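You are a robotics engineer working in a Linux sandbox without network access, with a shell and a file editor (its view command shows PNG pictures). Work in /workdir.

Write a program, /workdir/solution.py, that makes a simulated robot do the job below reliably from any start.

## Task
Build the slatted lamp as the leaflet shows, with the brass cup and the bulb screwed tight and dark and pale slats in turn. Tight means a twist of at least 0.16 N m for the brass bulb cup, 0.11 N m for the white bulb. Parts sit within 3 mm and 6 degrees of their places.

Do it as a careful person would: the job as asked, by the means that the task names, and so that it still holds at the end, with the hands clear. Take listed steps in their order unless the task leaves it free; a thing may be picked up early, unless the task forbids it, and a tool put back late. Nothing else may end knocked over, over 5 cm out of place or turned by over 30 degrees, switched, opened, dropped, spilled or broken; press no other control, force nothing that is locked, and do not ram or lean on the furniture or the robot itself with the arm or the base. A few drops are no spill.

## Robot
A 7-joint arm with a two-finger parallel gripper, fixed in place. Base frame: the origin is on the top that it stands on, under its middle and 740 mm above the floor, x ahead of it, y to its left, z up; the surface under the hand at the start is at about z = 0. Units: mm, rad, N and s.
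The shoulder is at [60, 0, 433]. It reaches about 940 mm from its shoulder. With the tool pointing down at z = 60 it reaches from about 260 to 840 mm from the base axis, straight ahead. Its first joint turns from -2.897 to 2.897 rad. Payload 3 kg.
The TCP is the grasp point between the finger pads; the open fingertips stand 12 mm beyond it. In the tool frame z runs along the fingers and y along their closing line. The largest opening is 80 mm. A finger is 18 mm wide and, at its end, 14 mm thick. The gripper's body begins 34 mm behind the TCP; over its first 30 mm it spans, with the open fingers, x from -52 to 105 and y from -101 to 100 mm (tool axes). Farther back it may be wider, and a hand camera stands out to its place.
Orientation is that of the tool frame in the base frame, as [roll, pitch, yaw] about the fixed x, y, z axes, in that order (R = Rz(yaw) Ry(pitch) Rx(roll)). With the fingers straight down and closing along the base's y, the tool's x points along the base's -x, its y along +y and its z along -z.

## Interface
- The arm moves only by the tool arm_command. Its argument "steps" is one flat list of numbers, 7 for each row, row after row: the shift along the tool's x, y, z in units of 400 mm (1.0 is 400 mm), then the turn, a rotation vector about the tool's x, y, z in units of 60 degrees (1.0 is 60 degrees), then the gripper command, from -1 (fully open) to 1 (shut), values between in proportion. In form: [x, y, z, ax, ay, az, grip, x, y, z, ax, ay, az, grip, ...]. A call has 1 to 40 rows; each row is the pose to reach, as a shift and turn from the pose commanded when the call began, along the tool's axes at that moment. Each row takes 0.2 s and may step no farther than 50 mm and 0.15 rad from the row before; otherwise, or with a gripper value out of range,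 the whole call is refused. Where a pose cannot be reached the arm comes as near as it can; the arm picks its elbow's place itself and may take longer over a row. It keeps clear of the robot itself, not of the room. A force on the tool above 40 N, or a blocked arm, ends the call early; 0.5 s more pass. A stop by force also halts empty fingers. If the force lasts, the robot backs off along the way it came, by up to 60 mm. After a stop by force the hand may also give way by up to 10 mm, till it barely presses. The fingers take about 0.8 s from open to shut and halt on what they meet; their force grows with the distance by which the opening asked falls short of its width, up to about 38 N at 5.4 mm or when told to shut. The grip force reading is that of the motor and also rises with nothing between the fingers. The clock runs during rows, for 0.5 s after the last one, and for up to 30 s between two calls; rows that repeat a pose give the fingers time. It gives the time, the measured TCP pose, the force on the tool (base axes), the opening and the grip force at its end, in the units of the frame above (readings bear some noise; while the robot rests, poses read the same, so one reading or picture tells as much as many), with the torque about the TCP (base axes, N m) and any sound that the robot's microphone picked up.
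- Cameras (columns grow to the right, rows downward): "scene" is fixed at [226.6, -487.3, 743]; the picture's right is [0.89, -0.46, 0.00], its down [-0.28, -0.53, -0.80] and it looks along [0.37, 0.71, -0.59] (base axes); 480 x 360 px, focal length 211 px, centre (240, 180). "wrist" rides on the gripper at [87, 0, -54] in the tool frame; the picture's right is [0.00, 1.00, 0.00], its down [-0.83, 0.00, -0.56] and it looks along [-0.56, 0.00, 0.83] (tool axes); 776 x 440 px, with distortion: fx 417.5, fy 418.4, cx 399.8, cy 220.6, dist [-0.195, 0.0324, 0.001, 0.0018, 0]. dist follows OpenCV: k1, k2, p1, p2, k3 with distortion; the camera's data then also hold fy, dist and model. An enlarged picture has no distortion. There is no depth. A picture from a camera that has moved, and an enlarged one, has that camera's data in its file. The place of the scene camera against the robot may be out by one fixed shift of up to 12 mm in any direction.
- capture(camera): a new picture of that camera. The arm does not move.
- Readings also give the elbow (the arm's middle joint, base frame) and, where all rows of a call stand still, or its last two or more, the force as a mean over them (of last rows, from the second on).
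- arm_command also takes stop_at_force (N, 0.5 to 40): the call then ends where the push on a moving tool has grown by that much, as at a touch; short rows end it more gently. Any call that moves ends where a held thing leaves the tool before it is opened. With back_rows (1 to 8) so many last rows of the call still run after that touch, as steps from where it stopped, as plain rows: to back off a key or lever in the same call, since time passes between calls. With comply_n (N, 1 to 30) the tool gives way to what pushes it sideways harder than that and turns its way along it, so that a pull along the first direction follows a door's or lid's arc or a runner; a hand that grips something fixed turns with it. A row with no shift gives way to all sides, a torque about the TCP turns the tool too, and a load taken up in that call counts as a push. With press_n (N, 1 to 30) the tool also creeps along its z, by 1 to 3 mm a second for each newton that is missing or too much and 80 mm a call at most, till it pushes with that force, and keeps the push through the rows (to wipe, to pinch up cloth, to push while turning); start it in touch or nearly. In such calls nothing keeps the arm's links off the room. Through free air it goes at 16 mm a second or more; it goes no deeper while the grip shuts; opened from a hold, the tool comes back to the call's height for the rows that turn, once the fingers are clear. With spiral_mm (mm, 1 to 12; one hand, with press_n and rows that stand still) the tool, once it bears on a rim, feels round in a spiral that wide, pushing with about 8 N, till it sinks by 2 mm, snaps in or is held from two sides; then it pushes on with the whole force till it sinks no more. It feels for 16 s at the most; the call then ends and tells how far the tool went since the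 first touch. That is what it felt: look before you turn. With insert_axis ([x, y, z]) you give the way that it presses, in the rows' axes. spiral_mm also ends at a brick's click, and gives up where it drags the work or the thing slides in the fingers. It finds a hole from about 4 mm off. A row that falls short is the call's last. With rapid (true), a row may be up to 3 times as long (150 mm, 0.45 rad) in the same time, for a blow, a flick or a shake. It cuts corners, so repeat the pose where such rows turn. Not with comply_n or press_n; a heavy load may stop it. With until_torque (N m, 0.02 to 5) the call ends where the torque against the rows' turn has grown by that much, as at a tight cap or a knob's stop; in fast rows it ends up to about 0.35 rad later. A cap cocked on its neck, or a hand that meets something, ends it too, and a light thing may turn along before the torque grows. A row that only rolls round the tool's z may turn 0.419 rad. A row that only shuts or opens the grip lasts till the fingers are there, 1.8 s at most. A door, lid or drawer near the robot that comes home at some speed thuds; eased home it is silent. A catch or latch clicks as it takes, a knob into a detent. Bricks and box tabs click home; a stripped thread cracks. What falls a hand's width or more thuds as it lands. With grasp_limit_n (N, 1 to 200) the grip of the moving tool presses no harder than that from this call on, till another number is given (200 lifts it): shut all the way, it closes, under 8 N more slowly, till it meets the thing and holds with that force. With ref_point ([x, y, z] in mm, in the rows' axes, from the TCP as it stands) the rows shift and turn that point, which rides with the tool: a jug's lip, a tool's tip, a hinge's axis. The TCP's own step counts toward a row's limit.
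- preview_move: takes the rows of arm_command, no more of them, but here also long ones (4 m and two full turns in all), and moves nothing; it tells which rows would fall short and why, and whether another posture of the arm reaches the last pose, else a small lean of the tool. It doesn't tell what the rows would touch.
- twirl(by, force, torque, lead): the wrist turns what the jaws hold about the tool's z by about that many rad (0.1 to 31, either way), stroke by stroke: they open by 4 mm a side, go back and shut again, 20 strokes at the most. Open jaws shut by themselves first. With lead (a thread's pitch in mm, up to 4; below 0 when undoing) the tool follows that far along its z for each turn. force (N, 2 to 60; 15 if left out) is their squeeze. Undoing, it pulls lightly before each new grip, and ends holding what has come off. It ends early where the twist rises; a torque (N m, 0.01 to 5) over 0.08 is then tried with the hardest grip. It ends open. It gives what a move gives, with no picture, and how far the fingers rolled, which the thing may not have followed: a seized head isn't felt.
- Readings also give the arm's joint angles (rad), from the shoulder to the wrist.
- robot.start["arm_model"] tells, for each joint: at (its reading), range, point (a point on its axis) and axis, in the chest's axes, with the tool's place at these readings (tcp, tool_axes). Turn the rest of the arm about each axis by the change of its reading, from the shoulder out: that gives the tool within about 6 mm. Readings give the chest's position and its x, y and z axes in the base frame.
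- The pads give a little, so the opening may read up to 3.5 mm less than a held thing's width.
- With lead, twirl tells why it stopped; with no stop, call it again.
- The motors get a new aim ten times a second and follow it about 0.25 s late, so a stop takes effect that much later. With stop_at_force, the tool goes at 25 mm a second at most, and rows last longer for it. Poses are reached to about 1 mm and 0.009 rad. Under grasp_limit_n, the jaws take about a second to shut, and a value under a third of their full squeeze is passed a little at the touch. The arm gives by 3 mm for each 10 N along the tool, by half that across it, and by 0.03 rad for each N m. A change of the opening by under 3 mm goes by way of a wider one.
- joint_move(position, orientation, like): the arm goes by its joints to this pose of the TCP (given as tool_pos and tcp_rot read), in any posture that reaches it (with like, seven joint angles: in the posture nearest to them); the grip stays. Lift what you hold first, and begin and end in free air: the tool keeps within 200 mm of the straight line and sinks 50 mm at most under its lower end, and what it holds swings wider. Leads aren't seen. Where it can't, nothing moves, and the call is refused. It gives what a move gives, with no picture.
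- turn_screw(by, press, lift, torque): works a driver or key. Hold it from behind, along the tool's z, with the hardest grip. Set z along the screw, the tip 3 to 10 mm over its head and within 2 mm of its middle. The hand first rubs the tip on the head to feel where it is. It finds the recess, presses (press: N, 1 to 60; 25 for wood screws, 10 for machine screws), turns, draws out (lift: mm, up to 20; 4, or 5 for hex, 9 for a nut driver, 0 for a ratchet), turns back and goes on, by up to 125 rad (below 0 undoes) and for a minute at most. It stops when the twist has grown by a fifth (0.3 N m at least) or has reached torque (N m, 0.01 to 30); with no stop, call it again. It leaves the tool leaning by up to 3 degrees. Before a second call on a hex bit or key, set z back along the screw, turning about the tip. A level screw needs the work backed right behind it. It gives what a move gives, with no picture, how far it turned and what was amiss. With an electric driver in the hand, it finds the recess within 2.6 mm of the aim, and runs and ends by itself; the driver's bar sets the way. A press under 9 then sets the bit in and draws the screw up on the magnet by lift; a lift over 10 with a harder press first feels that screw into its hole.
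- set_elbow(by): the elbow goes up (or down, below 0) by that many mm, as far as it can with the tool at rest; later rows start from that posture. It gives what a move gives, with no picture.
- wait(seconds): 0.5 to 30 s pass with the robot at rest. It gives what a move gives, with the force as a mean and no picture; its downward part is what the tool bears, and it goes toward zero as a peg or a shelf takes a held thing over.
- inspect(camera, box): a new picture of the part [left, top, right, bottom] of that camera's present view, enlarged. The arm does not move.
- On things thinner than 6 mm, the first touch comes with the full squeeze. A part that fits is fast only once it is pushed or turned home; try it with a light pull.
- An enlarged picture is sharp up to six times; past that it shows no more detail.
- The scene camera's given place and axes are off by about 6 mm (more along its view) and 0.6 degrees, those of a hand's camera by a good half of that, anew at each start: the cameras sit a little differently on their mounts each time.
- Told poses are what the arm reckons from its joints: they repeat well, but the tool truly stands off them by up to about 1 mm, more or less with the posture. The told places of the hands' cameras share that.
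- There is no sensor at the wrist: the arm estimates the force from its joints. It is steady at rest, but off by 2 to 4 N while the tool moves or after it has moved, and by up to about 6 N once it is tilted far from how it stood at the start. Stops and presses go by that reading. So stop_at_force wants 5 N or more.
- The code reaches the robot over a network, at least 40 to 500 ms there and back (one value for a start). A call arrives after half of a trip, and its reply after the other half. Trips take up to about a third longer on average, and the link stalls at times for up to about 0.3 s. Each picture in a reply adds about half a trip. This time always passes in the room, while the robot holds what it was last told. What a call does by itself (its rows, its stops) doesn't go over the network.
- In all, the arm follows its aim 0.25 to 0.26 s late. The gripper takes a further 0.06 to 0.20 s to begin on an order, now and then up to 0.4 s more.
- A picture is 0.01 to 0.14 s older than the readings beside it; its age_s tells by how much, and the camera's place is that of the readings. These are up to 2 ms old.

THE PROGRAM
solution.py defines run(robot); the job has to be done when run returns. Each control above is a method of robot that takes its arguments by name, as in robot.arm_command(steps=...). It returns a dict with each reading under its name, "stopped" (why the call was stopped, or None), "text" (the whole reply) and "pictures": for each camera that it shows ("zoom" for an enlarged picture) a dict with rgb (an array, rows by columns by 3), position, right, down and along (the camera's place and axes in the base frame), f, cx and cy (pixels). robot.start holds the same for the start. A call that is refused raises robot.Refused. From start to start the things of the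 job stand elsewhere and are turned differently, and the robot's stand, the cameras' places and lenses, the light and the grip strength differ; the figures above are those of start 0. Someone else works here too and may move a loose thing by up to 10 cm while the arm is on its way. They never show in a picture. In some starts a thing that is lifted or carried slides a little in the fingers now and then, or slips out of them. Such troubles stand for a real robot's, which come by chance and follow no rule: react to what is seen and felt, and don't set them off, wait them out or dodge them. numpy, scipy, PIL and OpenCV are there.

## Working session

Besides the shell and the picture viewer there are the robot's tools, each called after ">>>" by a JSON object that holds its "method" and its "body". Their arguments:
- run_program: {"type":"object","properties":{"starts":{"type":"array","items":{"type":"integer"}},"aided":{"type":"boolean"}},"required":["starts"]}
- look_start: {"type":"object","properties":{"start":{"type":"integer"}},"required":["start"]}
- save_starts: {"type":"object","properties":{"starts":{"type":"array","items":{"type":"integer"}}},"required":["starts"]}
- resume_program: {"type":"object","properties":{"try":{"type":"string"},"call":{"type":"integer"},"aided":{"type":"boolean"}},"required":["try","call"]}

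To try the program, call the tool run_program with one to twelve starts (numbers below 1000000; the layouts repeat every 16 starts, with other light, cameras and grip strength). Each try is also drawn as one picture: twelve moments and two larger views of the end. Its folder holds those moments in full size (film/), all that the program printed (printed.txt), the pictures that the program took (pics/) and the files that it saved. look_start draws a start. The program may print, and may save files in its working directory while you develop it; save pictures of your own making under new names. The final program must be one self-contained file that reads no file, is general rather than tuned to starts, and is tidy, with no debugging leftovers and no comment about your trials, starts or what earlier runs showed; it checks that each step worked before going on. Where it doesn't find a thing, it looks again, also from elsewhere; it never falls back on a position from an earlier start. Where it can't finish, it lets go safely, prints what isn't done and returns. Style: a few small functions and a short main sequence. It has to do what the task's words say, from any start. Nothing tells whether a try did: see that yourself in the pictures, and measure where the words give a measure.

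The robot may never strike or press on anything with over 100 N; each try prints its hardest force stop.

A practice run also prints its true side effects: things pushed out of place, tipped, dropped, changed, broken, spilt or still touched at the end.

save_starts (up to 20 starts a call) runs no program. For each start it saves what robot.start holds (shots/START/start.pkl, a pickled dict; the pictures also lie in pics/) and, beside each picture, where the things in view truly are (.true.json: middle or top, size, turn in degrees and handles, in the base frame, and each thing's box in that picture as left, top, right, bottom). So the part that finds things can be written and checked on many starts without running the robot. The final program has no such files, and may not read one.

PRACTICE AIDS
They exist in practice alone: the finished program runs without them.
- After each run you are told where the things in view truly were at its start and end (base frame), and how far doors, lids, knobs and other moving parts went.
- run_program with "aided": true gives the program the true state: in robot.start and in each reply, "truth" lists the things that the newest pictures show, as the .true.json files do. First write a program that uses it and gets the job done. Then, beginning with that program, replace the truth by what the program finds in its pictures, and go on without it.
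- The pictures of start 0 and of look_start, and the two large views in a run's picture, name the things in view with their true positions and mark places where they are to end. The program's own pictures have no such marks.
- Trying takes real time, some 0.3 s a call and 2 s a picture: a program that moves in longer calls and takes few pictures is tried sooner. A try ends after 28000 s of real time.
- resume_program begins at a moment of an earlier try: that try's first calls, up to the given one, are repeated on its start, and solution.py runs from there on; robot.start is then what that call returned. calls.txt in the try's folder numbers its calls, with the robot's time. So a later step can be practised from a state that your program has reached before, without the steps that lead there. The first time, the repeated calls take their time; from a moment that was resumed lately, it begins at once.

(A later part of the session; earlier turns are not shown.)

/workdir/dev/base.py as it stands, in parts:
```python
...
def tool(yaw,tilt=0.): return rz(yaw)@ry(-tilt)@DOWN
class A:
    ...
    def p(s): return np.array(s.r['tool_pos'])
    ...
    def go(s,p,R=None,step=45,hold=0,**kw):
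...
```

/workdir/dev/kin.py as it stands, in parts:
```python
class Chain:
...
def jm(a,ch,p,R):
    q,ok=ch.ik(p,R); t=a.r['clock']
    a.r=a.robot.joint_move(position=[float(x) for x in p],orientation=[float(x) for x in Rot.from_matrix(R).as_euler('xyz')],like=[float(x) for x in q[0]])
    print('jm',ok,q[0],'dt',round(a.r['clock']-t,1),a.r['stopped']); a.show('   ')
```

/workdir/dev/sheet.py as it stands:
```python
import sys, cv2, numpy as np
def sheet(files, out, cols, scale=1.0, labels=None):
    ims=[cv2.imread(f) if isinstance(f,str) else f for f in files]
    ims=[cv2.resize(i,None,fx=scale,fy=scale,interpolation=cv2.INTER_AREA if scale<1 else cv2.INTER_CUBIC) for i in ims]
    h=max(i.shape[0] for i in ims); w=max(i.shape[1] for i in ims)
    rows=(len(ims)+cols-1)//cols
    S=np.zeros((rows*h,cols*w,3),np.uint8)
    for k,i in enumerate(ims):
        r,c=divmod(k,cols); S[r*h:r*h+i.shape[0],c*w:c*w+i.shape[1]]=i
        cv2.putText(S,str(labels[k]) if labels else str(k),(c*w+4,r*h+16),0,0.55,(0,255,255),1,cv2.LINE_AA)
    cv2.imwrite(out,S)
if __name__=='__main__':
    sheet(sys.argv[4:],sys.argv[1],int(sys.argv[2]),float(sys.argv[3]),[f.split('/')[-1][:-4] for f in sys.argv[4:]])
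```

>>> {"method": "run_program", "body": {"starts": [2], "aided": true}}

```text
start 2: the program ran to its end; ended at 52 s after 28 calls; force stops 0; side effects: none; picture: runs/010_start2/film.png
truly, at the start (base frame, mm): weighted lamp foot middle [419.0, -84.0, 94.0], turned -84.0 degrees; walnut cone middle [537.0, -430.0, 14.0], turned 160.0 degrees; maple ball middle [524.0, -221.0, 20.0], turned 152.0 degrees; red disc middle [559.0, -144.0, 8.0], turned -165.0 degrees; cherry spool middle [453.0, -387.0, 16.0], turned -148.0 degrees; slotted hub middle [729.0, -149.0, 12.0], turned -119.0 degrees; walnut slat middle [310.0, -255.0, 62.0], turned 180.0 degrees; maple slat middle [190.0, -255.0, 62.0], turned 180.0 degrees; walnut slat middle [250.0, -325.0, 62.0], turned 180.0 degrees; maple slat middle [250.0, -255.0, 62.0], turned 180.0 degrees; walnut slat middle [130.0, -255.0, 62.0], turned 180.0 degrees; maple slat middle [310.0, -325.0, 62.0], turned 180.0 degrees; walnut slat middle [190.0, -325.0, 62.0], turned 180.0 degrees; maple slat middle [130.0, -325.0, 62.0], turned 180.0 degrees; brass bulb cup middle [610.0, -252.0, 24.0], turned 7.0 degrees; white bulb middle [411.0, -247.0, 40.0], turned 132.0 degrees
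truly, at the end (base frame, mm): weighted lamp foot middle [500.0, 5.0, 94.0], turned -89.0 degrees; walnut cone middle [537.0, -430.0, 14.0], turned 160.0 degrees; maple ball middle [524.0, -221.0, 20.0], turned 152.0 degrees; red disc middle [559.0, -144.0, 8.0], turned -165.0 degrees; cherry spool middle [453.0, -387.0, 16.0], turned -148.0 degrees; slotted hub middle [729.0, -149.0, 12.0], turned -119.0 degrees; walnut slat middle [310.0, -255.0, 62.0], turned 180.0 degrees; maple slat middle [190.0, -255.0, 62.0], turned 180.0 degrees; walnut slat middle [250.0, -325.0, 62.0], turned 180.0 degrees; maple slat middle [250.0, -255.0, 62.0], turned 180.0 degrees; walnut slat middle [130.0, -255.0, 62.0], turned 180.0 degrees; maple slat middle [310.0, -325.0, 62.0], turned 180.0 degrees; walnut slat middle [190.0, -325.0, 62.0], turned 180.0 degrees; maple slat middle [130.0, -325.0, 62.0], turned 180.0 degrees; brass bulb cup middle [610.0, -252.0, 24.0], turned 7.0 degrees; white bulb middle [411.0, -247.0, 40.0], turned 132.0 degrees
5] F [-1.2, -1.4, -0.3] T [-0.01, -0.01, 0.19] w 80.0 0.0 [-0.246, -0.199, 0.019, 2.819, 0.005, 0.525, -0.529]
    {'stopped': None, 'mean force': [-0.07, -0.04, -0.3]}
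 25.0 [419.4, -84.4, 168.2] [3.141, -0.003, -2.843] F [-0.3, -2.1, -0.9] T [0.07, -0.1, 0.35] w 9.8 42.3 [-0.246, 0.134, 0.012, 2.806, -0.016, 0.204, -0.517]
 turn 27.0 [419.4, -84.4, 168.2] [3.142, -0.003, -2.857] F [-1.2, -1.5, 0.5] T [-0.09, -0.18, 0.28] w 9.8 42.4 [-0.244, 0.134, 0.01, 2.806, -0.014, 0.204, -0.504]
{'centre': [419.0, -84.0, 94.0], 'yaw': -84.0, 'tilt': 0, 'foot_top_z': [0.0, 188.0]}
 turn 28.9 [419.5, -84.4, 168.2] [3.141, -0.003, -2.88] F [-3.6, 0.6, 0.5] T [-0.24, -0.33, 0.26] w 9.8 42.6 [-0.239, 0.134, 0.007, 2.806, -0.01, 0.204, -0.483]
{'centre': [419.0, -84.0, 94.0], 'yaw': -84.0, 'tilt': 0, 'foot_top_z': [0.0, 188.0]}
 turn 30.9 [419.5, -84.4, 168.2] [-3.141, -0.004, -2.896] F [-2.1, 0.2, -0.2] T [-0.19, -0.23, 0.28] w 9.8 42.2 [-0.237, 0.134, 0.005, 2.806, -0.009, 0.204, -0.469]
{'centre': [419.0, -84.0, 94.0], 'yaw': -84.0, 'tilt': 0, 'foot_top_z': [0.0, 188.0]}
 turn 32.9 [419.5, -84.4, 168.2] [3.141, -0.003, -2.922] F [-1.1, -1.1, 0.3] T [-0.36, -0.11, 0.25] w 9.8 41.9 [-0.232, 0.134, 0.0, 2.806, -0.007, 0.204, -0.447]
{'centre': [419.0, -84.0, 94.0], 'yaw': -84.0, 'tilt': 0, 'foot_top_z': [0.0, 188.0]}
 turn 34.9 [419.5, -84.4, 168.2] [-3.142, -0.003, -2.938] F [-1.2, 0.7, 0.1] T [-0.3, -0.05, 0.28] w 9.8 42.4 [-0.23, 0.134, -0.002, 2.806, -0.003, 0.204, -0.431]
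{'centre': [419.0, -84.0, 94.0], 'yaw': -84.0, 'tilt': 0, 'foot_top_z': [0.0, 188.0]}
 turn 36.8 [419.6, -84.4, 168.2] [-3.141, -0.004, -2.957] F [0.2, -0.8, 0.3] T [-0.16, 0.07, 0.14] w 9.8 41.8 [-0.225, 0.134, -0.005, 2.806, -0.002, 0.204, -0.414]
{'centre': [419.0, -84.0, 94.0], 'yaw': -84.0, 'tilt': 0, 'foot_top_z': [0.0, 188.0]}
 turn 38.8 [419.6, -84.4, 168.2] [-3.141, -0.002, -2.982] F [-0.2, 0.1, 0.0] T [0.02, 0.01, 0.13] w 9.8 41.9 [-0.222, 0.134, -0.009, 2.806, 0.002, 0.202, -0.391]
{'centre': [419.0, -84.0, 94.0], 'yaw': -84.0, 'tilt': 0, 'foot_top_z': [0.0, 188.0]}
    {'stopped': None, 'mean force': [0.0, 0.26, -13.86]}
{'centre': [419.0, -84.0, 119.0], 'yaw': -85.0, 'tilt': 0, 'foot_top_z': [25.0, 213.0]}
    {'stopped': None, 'mean force': [0.11, -0.32, -11.93]}
{'centre': [500.0, 6.0, 118.0], 'yaw': -87.0, 'tilt': 1, 'foot_top_z': [24.0, 213.0]}
    {'stopped': None, 'mean force': [1.53, 0.17, -8.18]}
{'centre': [500.0, 5.0, 94.0], 'yaw': -89.0, 'tilt': 0, 'foot_top_z': [0.0, 188.0]}
```

```bash
cd /workdir; cut -c1-200 runs/010_start2/printed.txt | head -13; python3 dev/sheet.py dev/b.png 2 1.5 $(ls runs/010_start2/pics/*_zoom.png)
```

```text
[[ 443.03 -197.6   297.93]] [ 443.1 -197.   297.9]
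[ 364.87 -405.63  326.9 ] [ 0.46  0.3  -0.84]
jm [ True] [-0.79 -0.52 -0.    2.56 -0.    1.1   1.76] dt 3.8 None
    3.8 [329.9, -269.7, 440.1] [3.139, -0.003, 0.594] F [-0.3, -0.9, 0.1] T [0.0, 0.01, 0.11] w 80.0 0.0 [-0.801, -0.524, 0.014, 2.566, 0.012, 1.096, 1.754]
jm [ True] [-0.79 -0.52 -0.    2.56 -0.    1.1   0.19] dt 3.0 None
    6.8 [329.5, -269.9, 439.6] [3.138, 0.004, 2.159] F [-0.1, -0.1, -0.9] T [-0.18, 0.07, 0.19] w 80.0 0.1 [-0.768, -0.524, -0.017, 2.567, -0.007, 1.094, 0.202]
jm [ True] [-0.79 -0.52 -0.    2.56 -0.    1.1  -1.38] dt 3.0 None
    9.8 [329.7, -269.8, 439.7] [3.14, -0.003, -2.552] F [-0.1, -0.7, -1.2] T [-0.12, 0.12, 0.15] w 80.0 0.2 [-0.798, -0.52, 0.012, 2.564, 0.003, 1.101, -1.379]
jm [ True] [-1.07 -0.54  0.6   2.63 -0.68  1.13  1.97] dt 5.5 None
    15.3 [330.2, -269.8, 439.8] [-3.137, 0.899, 0.986] F [-0.1, 0.8, 0.5] T [-0.14, 0.16, 0.18] w 80.0 0.1 [-1.051, -0.534, 0.59, 2.632, -0.684, 1.134, 1.974]
jm [ True] [-0.23 -0.2  -0.    2.82 -0.    0.52 -0.53] dt 4.3 None
    19.6 [419.1, -83.6, 259.9] [-3.141, -0.004, -2.845] F [-1.2, -1.4, -0.3] T [-0.01, -0.01, 0.19] w 80.0 0.0 [-0.246, -0.199, 0.019, 2.819, 0.005, 0.525, -0.529]
    {'stopped': None, 'mean force': [-0.07, -0.04, -0.3]}
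```

View /workdir/dev/b.png

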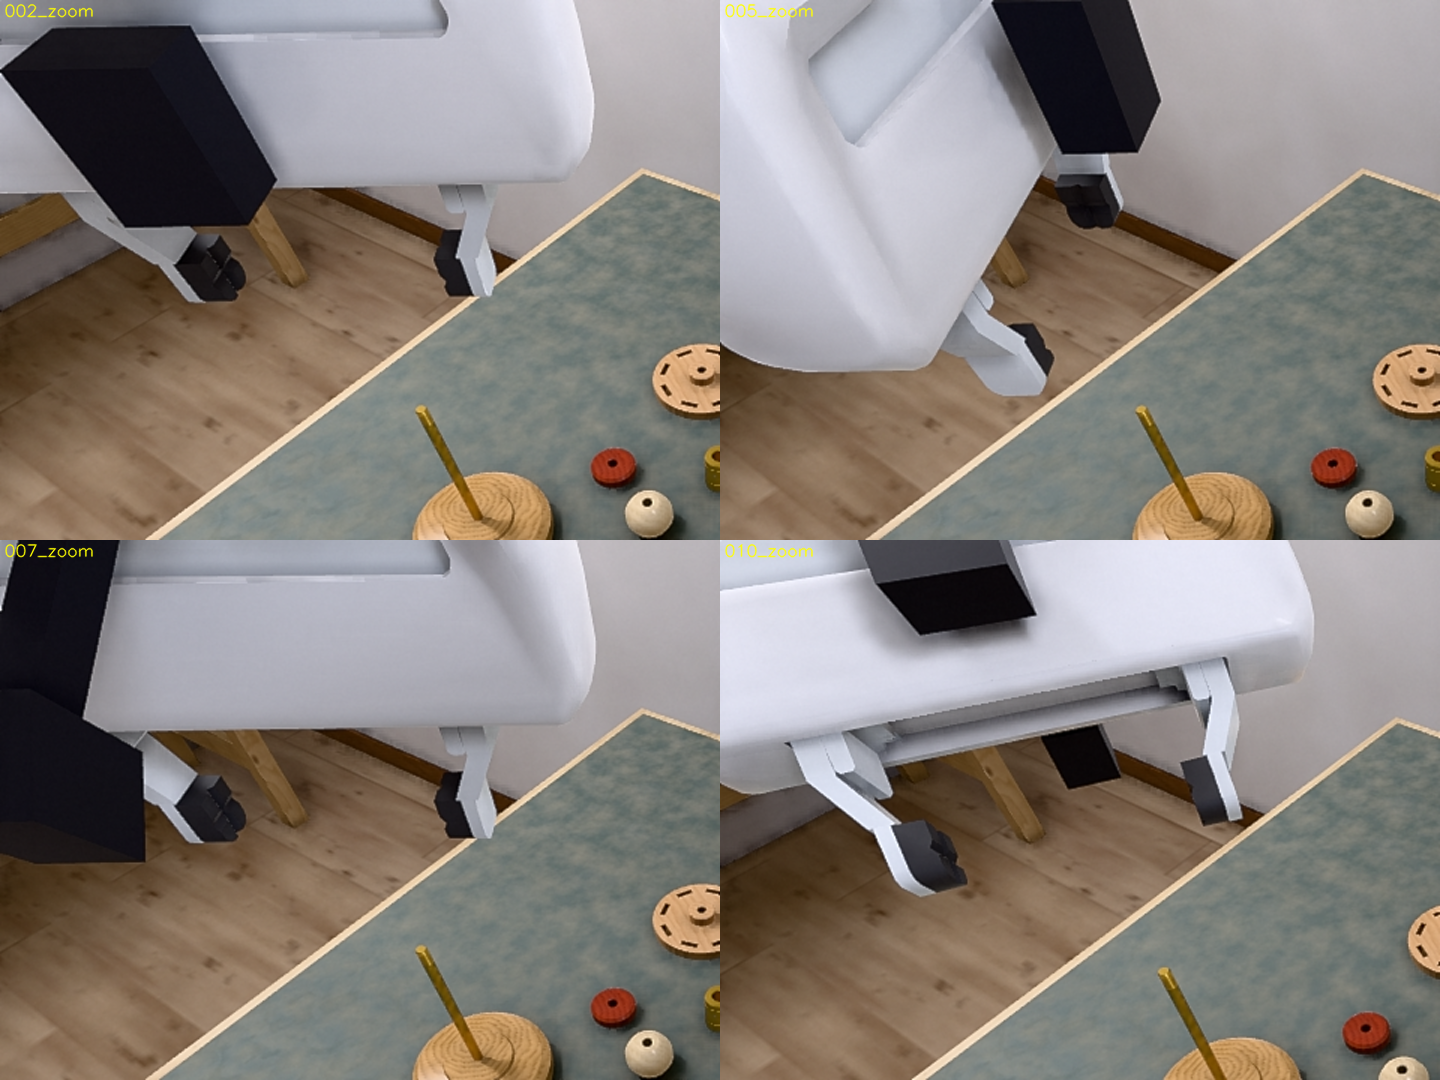

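```bash
cd /workdir; cat dev/base.py dev/kin.py > solution.py; cat >> solution.py <<'E'
def run(robot):
    import io,contextlib
    a=A(robot); ch=Chain(robot.start); log=[]
    def goto(p,R):
        with contextlib.redirect_stdout(io.StringIO()): jm(a,ch,p,R)
    def cap(tag):
        r=robot.capture(camera='wrist'); log.append((tag,a.p,a.R,r['pictures']['wrist'],r['truth']))
    az=np.arctan2(a.p[1],a.p[0]-60)
    a.go([a.p[0],a.p[1],400])
    for d,tilt in [(0,0),(0.8,0),(0.5,-0.6),(-0.5,-0.6),(-0.8,0)]:
        b=az+d; goto([60+340*np.cos(b),340*np.sin(b),470],tool(b,tilt)); cap('survey')
    F=[t for l in log for t in l[4] if 'foot' in t['name']][0]['centre']; b=np.arctan2(F[1],F[0]-60)
    goto([F[0],F[1],400],tool(b))
    for d,z in [(0,330),(-1.6,250),(1.6,250),(3.0,250),(0,225)]:
        R=tool(b+d)
        try: goto(np.array([F[0],F[1],z])+R[:,0]*25,R); cap('foot')
        except robot.Refused as e: print(d,e)
    pickle.dump(log,open('log.pkl','wb'))
E
```

```text
(no output)
```

>>> {"method": "run_program", "body": {"starts": [16,17,18,19,20,21,22,23], "aided": true}}

```text
start 16: the program ran to its end; ended at 32 s after 22 calls; force stops 0; side effects: none; picture: runs/011_start16/film.png
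truly, at the start (base frame, mm): weighted lamp foot middle [337.0, 274.0, 94.0], turned 102.0 degrees; walnut cone middle [764.0, 421.0, 14.0], turned -52.0 degrees; maple ball middle [625.0, 89.0, 20.0], turned -80.0 degrees; red disc middle [543.0, 473.0, 8.0], turned -15.0 degrees; cherry spool middle [565.0, 263.0, 16.0], turned -47.0 degrees; slotted hub middle [664.0, 560.0, 12.0], turned 67.0 degrees; walnut slat middle [435.0, 145.0, 62.0], turned -135.0 degrees; maple slat middle [350.0, 60.0, 62.0], turned -135.0 degrees; walnut slat middle [442.0, 53.0, 62.0], turned -135.0 degrees; maple slat middle [392.0, 103.0, 62.0], turned -135.0 degrees; walnut slat middle [308.0, 18.0, 62.0], turned -135.0 degrees; maple slat middle [484.0, 96.0, 62.0], turned -135.0 degrees; walnut slat middle [400.0, 11.0, 62.0], turned -135.0 degrees; maple slat middle [357.0, -32.0, 62.0], turned -135.0 degrees; brass bulb cup middle [501.0, 47.0, 24.0], turned 69.0 degrees; white bulb middle [569.0, 380.0, 40.0], turned -139.0 degrees
truly, at the end (base frame, mm): weighted lamp foot middle [337.0, 274.0, 94.0], turned 102.0 degrees; walnut cone middle [764.0, 421.0, 14.0], turned -52.0 degrees; maple ball middle [625.0, 89.0, 20.0], turned -80.0 degrees; red disc middle [543.0, 473.0, 8.0], turned -15.0 degrees; cherry spool middle [565.0, 263.0, 16.0], turned -47.0 degrees; slotted hub middle [664.0, 560.0, 12.0], turned 67.0 degrees; walnut slat middle [435.0, 145.0, 62.0], turned -135.0 degrees; maple slat middle [350.0, 60.0, 62.0], turned -135.0 degrees; walnut slat middle [442.0, 53.0, 62.0], turned -135.0 degrees; maple slat middle [392.0, 103.0, 62.0], turned -135.0 degrees; walnut slat middle [308.0, 18.0, 62.0], turned -135.0 degrees; maple slat middle [484.0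, 96.0, 62.0], turned -135.0 degrees; walnut slat middle [400.0, 11.0, 62.0], turned -135.0 degrees; maple slat middle [357.0, -32.0, 62.0], turned -135.0 degrees; brass bulb cup middle [501.0, 47.0, 24.0], turned 69.0 degrees; white bulb middle [569.0, 380.0, 40.0], turned -139.0 degrees

start 17: the program crashed; ended at 6 s after 4 calls; force stops 0; side effects: none; picture: runs/011_start17/film.png
truly, at the start (base frame, mm): weighted lamp foot middle [47.0, 460.0, 94.0], turned -130.0 degrees; walnut cone middle [351.0, 304.0, 14.0], turned 2.0 degrees; maple ball middle [350.0, 525.0, 20.0], turned 139.0 degrees; red disc middle [86.0, 612.0, 8.0], turned 41.0 degrees; cherry spool middle [199.0, 798.0, 16.0], turned -10.0 degrees; slotted hub middle [80.0, 790.0, 12.0], turned 64.0 degrees; walnut slat middle [205.0, 310.0, 62.0], turned -90.0 degrees; maple slat middle [205.0, 190.0, 62.0], turned -90.0 degrees; walnut slat middle [275.0, 250.0, 62.0], turned -90.0 degrees; maple slat middle [205.0, 250.0, 62.0], turned -90.0 degrees; walnut slat middle [205.0, 130.0, 62.0], turned -90.0 degrees; maple slat middle [275.0, 310.0, 62.0], turned -90.0 degrees; walnut slat middle [275.0, 190.0, 62.0], turned -90.0 degrees; maple slat middle [275.0, 130.0, 62.0], turned -90.0 degrees; brass bulb cup middle [231.0, 514.0, 24.0], turned -48.0 degrees; white bulb middle [193.0, 444.0, 40.0], turned -16.0 degrees
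truly, at the end (base frame, mm): weighted lamp foot middle [47.0, 460.0, 94.0], turned -130.0 degrees; walnut cone middle [351.0, 304.0, 14.0], turned 2.0 degrees; maple ball middle [350.0, 525.0, 20.0], turned 139.0 degrees; red disc middle [86.0, 612.0, 8.0], turned 41.0 degrees; cherry spool middle [199.0, 798.0, 16.0], turned -10.0 degrees; slotted hub middle [80.0, 790.0, 12.0], turned 64.0 degrees; walnut slat middle [205.0, 310.0, 62.0], turned -90.0 degrees; maple slat middle [205.0, 190.0, 62.0], turned -90.0 degrees; walnut slat middle [275.0, 250.0, 62.0], turned -90.0 degrees; maple slat middle [205.0, 250.0, 62.0], turned -90.0 degrees; walnut slat middle [205.0, 130.0, 62.0], turned -90.0 degrees; maple slat middle [275.0, 310.0, 62.0], turned -90.0 degrees; walnut slat middle [275.0, 190.0, 62.0], turned -90.0 degrees; maple slat middle [275.0, 130.0, 62.0], turned -90.0 degrees; brass bulb cup middle [231.0, 514.0, 24.0], turned -48.0 degrees; white bulb middle [193.0, 444.0, 40.0], turned -16.0 degrees
Traceback (most recent call last):
  File "solution.py", line 82, in run
    b=az+d; goto([60+340*np.cos(b),340*np.sin(b),470],tool(b,tilt)); cap('survey')
            ~~~~^^^^^^^^^^^^^^^^^^^^^^^^^^^^^^^^^^^^^^^^^^^^^^^^^^^
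  File "solution.py", line 76, in goto
    with contextlib.redirect_stdout(io.StringIO()): jm(a,ch,p,R)
                                                    ~~^^^^^^^^^^
  File "solution.py", line 70, in jm
    a.r=a.robot.joint_move(position=[float(x) for x in p],orientation=[float(x) for x in Rot.from_matrix(R).as_euler('xyz')],like=[float(x) for x in q[0]])
        ~~~~~~~~~~~~~~~~~~^^^^^^^^^^^^^^^^^^^^^^^^^^^^^^^^^^^^^^^^^^^^^^^^^^^^^^^^^^^^^^^^^^^^^^^^^^^^^^^^^^^^^^^^^^^^^^^^^^^^^^^^^^^^^^^^^^^^^^^^^^^^^^^^^
Refused: it found no way there; nothing moved

start 18: the program ran to its end; ended at 37 s after 22 calls; force stops 0; side effects: none; picture: runs/011_start18/film.png
truly, at the start (base frame, mm): weighted lamp foot middle [419.0, -84.0, 94.0], turned -84.0 degrees; walnut cone middle [537.0, -430.0, 14.0], turned 160.0 degrees; maple ball middle [524.0, -221.0, 20.0], turned 152.0 degrees; red disc middle [559.0, -144.0, 8.0], turned -165.0 degrees; cherry spool middle [453.0, -387.0, 16.0], turned -148.0 degrees; slotted hub middle [729.0, -149.0, 12.0], turned -119.0 degrees; walnut slat middle [310.0, -255.0, 62.0], turned 180.0 degrees; maple slat middle [190.0, -255.0, 62.0], turned 180.0 degrees; walnut slat middle [250.0, -325.0, 62.0], turned 180.0 degrees; maple slat middle [250.0, -255.0, 62.0], turned 180.0 degrees; walnut slat middle [130.0, -255.0, 62.0], turned 180.0 degrees; maple slat middle [310.0, -325.0, 62.0], turned 180.0 degrees; walnut slat middle [190.0, -325.0, 62.0], turned 180.0 degrees; maple slat middle [130.0, -325.0, 62.0], turned 180.0 degrees; brass bulb cup middle [610.0, -252.0, 24.0], turned 7.0 degrees; white bulb middle [411.0, -247.0, 40.0], turned 132.0 degrees
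truly, at the end (base frame, mm): weighted lamp foot middle [333.0, -117.0, 94.0], turned -82.0 degrees; walnut cone middle [537.0, -430.0, 14.0], turned 160.0 degrees; maple ball middle [524.0, -221.0, 20.0], turned 152.0 degrees; red disc middle [559.0, -144.0, 8.0], turned -165.0 degrees; cherry spool middle [453.0, -387.0, 16.0], turned -148.0 degrees; slotted hub middle [729.0, -149.0, 12.0], turned -119.0 degrees; walnut slat middle [310.0, -255.0, 62.0], turned 180.0 degrees; maple slat middle [190.0, -255.0, 62.0], turned 180.0 degrees; walnut slat middle [250.0, -325.0, 62.0], turned 180.0 degrees; maple slat middle [250.0, -255.0, 62.0], turned 180.0 degrees; walnut slat middle [130.0, -255.0, 62.0], turned 180.0 degrees; maple slat middle [310.0, -325.0, 62.0], turned 180.0 degrees; walnut slat middle [190.0, -325.0, 62.0], turned 180.0 degrees; maple slat middle [130.0, -325.0, 62.0], turned 180.0 degrees; brass bulb cup middle [610.0, -252.0, 24.0], turned 7.0 degrees; white bulb middle [411.0, -247.0, 40.0], turned 132.0 degrees

start 19: the program ran to its end; ended at 39 s after 22 calls; force stops 0; side effects: none; picture: runs/011_start19/film.png
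truly, at the start (base frame, mm): weighted lamp foot middle [335.0, 246.0, 94.0], turned 155.0 degrees; walnut cone middle [469.0, 113.0, 14.0], turned -154.0 degrees; maple ball middle [460.0, 408.0, 20.0], turned -33.0 degrees; red disc middle [250.0, 115.0, 8.0], turned 111.0 degrees; cherry spool middle [505.0, 307.0, 16.0], turned 26.0 degrees; slotted hub middle [676.0, 428.0, 12.0], turned 93.0 degrees; walnut slat middle [329.0, -32.0, 62.0], turned -135.0 degrees; maple slat middle [244.0, -117.0, 62.0], turned -135.0 degrees; walnut slat middle [336.0, -124.0, 62.0], turned -135.0 degrees; maple slat middle [286.0, -74.0, 62.0], turned -135.0 degrees; walnut slat middle [202.0, -159.0, 62.0], turned -135.0 degrees; maple slat middle [378.0, -81.0, 62.0], turned -135.0 degrees; walnut slat middle [293.0, -166.0, 62.0], turned -135.0 degrees; maple slat middle [251.0, -209.0, 62.0], turned -135.0 degrees; brass bulb cup middle [525.0, 209.0, 24.0], turned 70.0 degrees; white bulb middle [395.0, 1.0, 40.0], turned -103.0 degrees
truly, at the end (base frame, mm): weighted lamp foot middle [335.0, 246.0, 94.0], turned 155.0 degrees; walnut cone middle [469.0, 113.0, 14.0], turned -154.0 degrees; maple ball middle [460.0, 408.0, 20.0], turned -33.0 degrees; red disc middle [250.0, 115.0, 8.0], turned 111.0 degrees; cherry spool middle [505.0, 307.0, 16.0], turned 26.0 degrees; slotted hub middle [676.0, 428.0, 12.0], turned 93.0 degrees; walnut slat middle [336.0, -124.0, 62.0], turned -135.0 degrees; maple slat middle [378.0, -81.0, 62.0], turned -135.0 degrees; walnut slat middle [293.0, -166.0, 62.0], turned -135.0 degrees; brass bulb cup middle [525.0, 209.0, 24.0], turned 70.0 degrees; white bulb middle [395.0, 1.0, 40.0], turned -103.0 degrees

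start 20: the program crashed; ended at 5 s after 4 calls; force stops 0; side effects: none; picture: runs/011_start20/film.png
truly, at the start (base frame, mm): weighted lamp foot middle [442.0, 333.0, 94.0], turned -177.0 degrees; walnut cone middle [183.0, 283.0, 14.0], turned 176.0 degrees; maple ball middle [242.0, 144.0, 20.0], turned 85.0 degrees; red disc middle [347.0, 486.0, 8.0], turned -55.0 degrees; cherry spool middle [392.0, 142.0, 16.0], turned 112.0 degrees; slotted hub middle [80.0, 390.0, 12.0], turned -87.0 degrees; walnut slat middle [590.0, 355.0, 62.0], turned 0.0 degrees; maple slat middle [710.0, 355.0, 62.0], turned 0.0 degrees; walnut slat middle [650.0, 425.0, 62.0], turned 0.0 degrees; maple slat middle [650.0, 355.0, 62.0], turned 0.0 degrees; walnut slat middle [770.0, 355.0, 62.0], turned 0.0 degrees; maple slat middle [590.0, 425.0, 62.0], turned 0.0 degrees; walnut slat middle [710.0, 425.0, 62.0], turned 0.0 degrees; maple slat middle [770.0, 425.0, 62.0], turned 0.0 degrees; brass bulb cup middle [216.0, 433.0, 24.0], turned -153.0 degrees; white bulb middle [438.0, 524.0, 40.0], turned 30.0 degrees
truly, at the end (base frame, mm): weighted lamp foot middle [442.0, 333.0, 94.0], turned -177.0 degrees; walnut cone middle [183.0, 283.0, 14.0], turned 176.0 degrees; maple ball middle [242.0, 144.0, 20.0], turned 85.0 degrees; red disc middle [347.0, 486.0, 8.0], turned -55.0 degrees; cherry spool middle [392.0, 142.0, 16.0], turned 112.0 degrees; slotted hub middle [80.0, 390.0, 12.0], turned -87.0 degrees; walnut slat middle [590.0, 355.0, 62.0], turned 0.0 degrees; maple slat middle [710.0, 355.0, 62.0], turned 0.0 degrees; walnut slat middle [650.0, 425.0, 62.0], turned 0.0 degrees; maple slat middle [650.0, 355.0, 62.0], turned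 0.0 degrees; walnut slat middle [770.0, 355.0, 62.0], turned 0.0 degrees; maple slat middle [590.0, 425.0, 62.0], turned 0.0 degrees; walnut slat middle [710.0, 425.0, 62.0], turned 0.0 degrees; maple slat middle [770.0, 425.0, 62.0], turned 0.0 degrees; brass bulb cup middle [216.0, 433.0, 24.0], turned -153.0 degrees; white bulb middle [438.0, 524.0, 40.0], turned 30.0 degrees
Traceback (most recent call last):
  File "solution.py", line 82, in run
    b=az+d; goto([60+340*np.cos(b),340*np.sin(b),470],tool(b,tilt)); cap('survey')
            ~~~~^^^^^^^^^^^^^^^^^^^^^^^^^^^^^^^^^^^^^^^^^^^^^^^^^^^
  File "solution.py", line 76, in goto
    with contextlib.redirect_stdout(io.StringIO()): jm(a,ch,p,R)
                                                    ~~^^^^^^^^^^
  File "solution.py", line 70, in jm
    a.r=a.robot.joint_move(position=[float(x) for x in p],orientation=[float(x) for x in Rot.from_matrix(R).as_euler('xyz')],like=[float(x) for x in q[0]])
        ~~~~~~~~~~~~~~~~~~^^^^^^^^^^^^^^^^^^^^^^^^^^^^^^^^^^^^^^^^^^^^^^^^^^^^^^^^^^^^^^^^^^^^^^^^^^^^^^^^^^^^^^^^^^^^^^^^^^^^^^^^^^^^^^^^^^^^^^^^^^^^^^^^^
Refused: it found no way there; nothing moved

start 21: the program ran to its end; ended at 34 s after 22 calls; force stops 0; side effects: none; picture: runs/011_start21/film.png
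truly, at the start (base frame, mm): weighted lamp foot middle [421.0, -234.0, 94.0], turned -85.0 degrees; walnut cone middle [559.0, -230.0, 14.0], turned 173.0 degrees; maple ball middle [615.0, -122.0, 20.0], turned 106.0 degrees; red disc middle [285.0, -208.0, 8.0], turned -107.0 degrees; cherry spool middle [691.0, -182.0, 16.0], turned 65.0 degrees; slotted hub middle [827.0, -351.0, 12.0], turned 82.0 degrees; walnut slat middle [260.0, -305.0, 62.0], turned 180.0 degrees; maple slat middle [140.0, -305.0, 62.0], turned 180.0 degrees; walnut slat middle [200.0, -375.0, 62.0], turned 180.0 degrees; maple slat middle [200.0, -305.0, 62.0], turned 180.0 degrees; walnut slat middle [80.0, -305.0, 62.0], turned 180.0 degrees; maple slat middle [260.0, -375.0, 62.0], turned 180.0 degrees; walnut slat middle [140.0, -375.0, 62.0], turned 180.0 degrees; maple slat middle [80.0, -375.0, 62.0], turned 180.0 degrees; brass bulb cup middle [313.0, -390.0, 24.0], turned 110.0 degrees; white bulb middle [550.0, -328.0, 40.0], turned -90.0 degrees
truly, at the end (base frame, mm): weighted lamp foot middle [421.0, -234.0, 94.0], turned -85.0 degrees; walnut cone middle [559.0, -230.0, 14.0], turned 173.0 degrees; maple ball middle [615.0, -122.0, 20.0], turned 106.0 degrees; red disc middle [285.0, -208.0, 8.0], turned -107.0 degrees; cherry spool middle [691.0, -182.0, 16.0], turned 65.0 degrees; slotted hub middle [827.0, -351.0, 12.0], turned 82.0 degrees; walnut slat middle [260.0, -305.0, 62.0], turned 180.0 degrees; maple slat middle [140.0, -305.0, 62.0], turned 180.0 degrees; walnut slat middle [200.0, -375.0, 62.0], turned 180.0 degrees; maple slat middle [200.0, -305.0, 62.0], turned 180.0 degrees; walnut slat middle [80.0, -305.0, 62.0], turned 180.0 degrees; maple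 slat middle [260.0, -375.0, 62.0], turned 180.0 degrees; walnut slat middle [140.0, -375.0, 62.0], turned 180.0 degrees; maple slat middle [80.0, -375.0, 62.0], turned 180.0 degrees; brass bulb cup middle [313.0, -390.0, 24.0], turned 110.0 degrees; white bulb middle [550.0, -328.0, 40.0], turned -90.0 degrees

start 22: the program ran to its end; ended at 34 s after 22 calls; force stops 0; side effects: none; picture: runs/011_start22/film.png
truly, at the start (base frame, mm): weighted lamp foot middle [375.0, 367.0, 94.0], turned -151.0 degrees; walnut cone middle [563.0, 65.0, 14.0], turned -39.0 degrees; maple ball middle [563.0, 305.0, 20.0], turned 4.0 degrees; red disc middle [467.0, 524.0, 8.0], turned 79.0 degrees; cherry spool middle [634.0, 273.0, 16.0], turned -154.0 degrees; slotted hub middle [712.0, 431.0, 12.0], turned 128.0 degrees; walnut slat middle [435.0, 145.0, 62.0], turned -135.0 degrees; maple slat middle [350.0, 60.0, 62.0], turned -135.0 degrees; walnut slat middle [442.0, 53.0, 62.0], turned -135.0 degrees; maple slat middle [392.0, 103.0, 62.0], turned -135.0 degrees; walnut slat middle [308.0, 18.0, 62.0], turned -135.0 degrees; maple slat middle [484.0, 96.0, 62.0], turned -135.0 degrees; walnut slat middle [400.0, 11.0, 62.0], turned -135.0 degrees; maple slat middle [357.0, -32.0, 62.0], turned -135.0 degrees; brass bulb cup middle [641.0, 90.0, 24.0], turned 155.0 degrees; white bulb middle [560.0, 582.0, 40.0], turned 131.0 degrees
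truly, at the end (base frame, mm): weighted lamp foot middle [375.0, 367.0, 94.0], turned -151.0 degrees; walnut cone middle [563.0, 65.0, 14.0], turned -39.0 degrees; maple ball middle [563.0, 305.0, 20.0], turned 4.0 degrees; red disc middle [467.0, 524.0, 8.0], turned 79.0 degrees; cherry spool middle [634.0, 273.0, 16.0], turned -154.0 degrees; slotted hub middle [712.0, 431.0, 12.0], turned 128.0 degrees; walnut slat middle [435.0, 145.0, 62.0], turned -135.0 degrees; maple slat middle [350.0, 60.0, 62.0], turned -135.0 degrees; walnut slat middle [442.0, 53.0, 62.0], turned -135.0 degrees; maple slat middle [392.0, 103.0, 62.0], turned -135.0 degrees; walnut slat middle [308.0, 18.0, 62.0], turned -135.0 degrees; maple slat middle [484.0, 96.0, 62.0], turned -135.0 degrees; walnut slat middle [400.0, 11.0, 62.0], turned -135.0 degrees; maple slat middle [357.0, -32.0, 62.0], turned -135.0 degrees; brass bulb cup middle [641.0, 90.0, 24.0], turned 155.0 degrees; white bulb middle [560.0, 582.0, 40.0], turned 131.0 degrees

start 23: the program ran to its end; ended at 33 s after 22 calls; force stops 0; side effects: none; picture: runs/011_start23/film.png
truly, at the start (base frame, mm): weighted lamp foot middle [498.0, -275.0, 94.0], turned -175.0 degrees; walnut cone middle [304.0, -444.0, 14.0], turned 136.0 degrees; maple ball middle [522.0, -500.0, 20.0], turned -45.0 degrees; red disc middle [522.0, -147.0, 8.0], turned -54.0 degrees; cherry spool middle [356.0, -228.0, 16.0], turned 19.0 degrees; slotted hub middle [757.0, -180.0, 12.0], turned 138.0 degrees; walnut slat middle [310.0, -305.0, 62.0], turned 180.0 degrees; maple slat middle [190.0, -305.0, 62.0], turned 180.0 degrees; walnut slat middle [250.0, -375.0, 62.0], turned 180.0 degrees; maple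 slat middle [250.0, -305.0, 62.0], turned 180.0 degrees; walnut slat middle [130.0, -305.0, 62.0], turned 180.0 degrees; maple slat middle [310.0, -375.0, 62.0], turned 180.0 degrees; walnut slat middle [190.0, -375.0, 62.0], turned 180.0 degrees; maple slat middle [130.0, -375.0, 62.0], turned 180.0 degrees; brass bulb cup middle [331.0, -98.0, 24.0], turned 32.0 degrees; white bulb middle [612.0, -147.0, 40.0], turned -33.0 degrees
truly, at the end (base frame, mm): weighted lamp foot middle [498.0, -275.0, 94.0], turned -175.0 degrees; walnut cone middle [304.0, -444.0, 14.0], turned 136.0 degrees; maple ball middle [522.0, -500.0, 20.0], turned -45.0 degrees; red disc middle [522.0, -147.0, 8.0], turned -54.0 degrees; cherry spool middle [356.0, -228.0, 16.0], turned 19.0 degrees; slotted hub middle [757.0, -180.0, 12.0], turned 138.0 degrees; walnut slat middle [310.0, -305.0, 62.0], turned 180.0 degrees; maple slat middle [190.0, -305.0, 62.0], turned 180.0 degrees; walnut slat middle [250.0, -375.0, 62.0], turned 180.0 degrees; maple slat middle [250.0, -305.0, 62.0], turned 180.0 degrees; walnut slat middle [130.0, -305.0, 62.0], turned 180.0 degrees; maple slat middle [310.0, -375.0, 62.0], turned 180.0 degrees; walnut slat middle [190.0, -375.0, 62.0], turned 180.0 degrees; maple slat middle [130.0, -375.0, 62.0], turned 180.0 degrees; brass bulb cup middle [331.0, -98.0, 24.0], turned 32.0 degrees; white bulb middle [612.0, -147.0, 40.0], turned -33.0 degrees
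```

```bash
cd /workdir; sed -i 's/b=az+d; goto/b=min(az+d,1.85); goto/' solution.py
```

```text
(no output)
```

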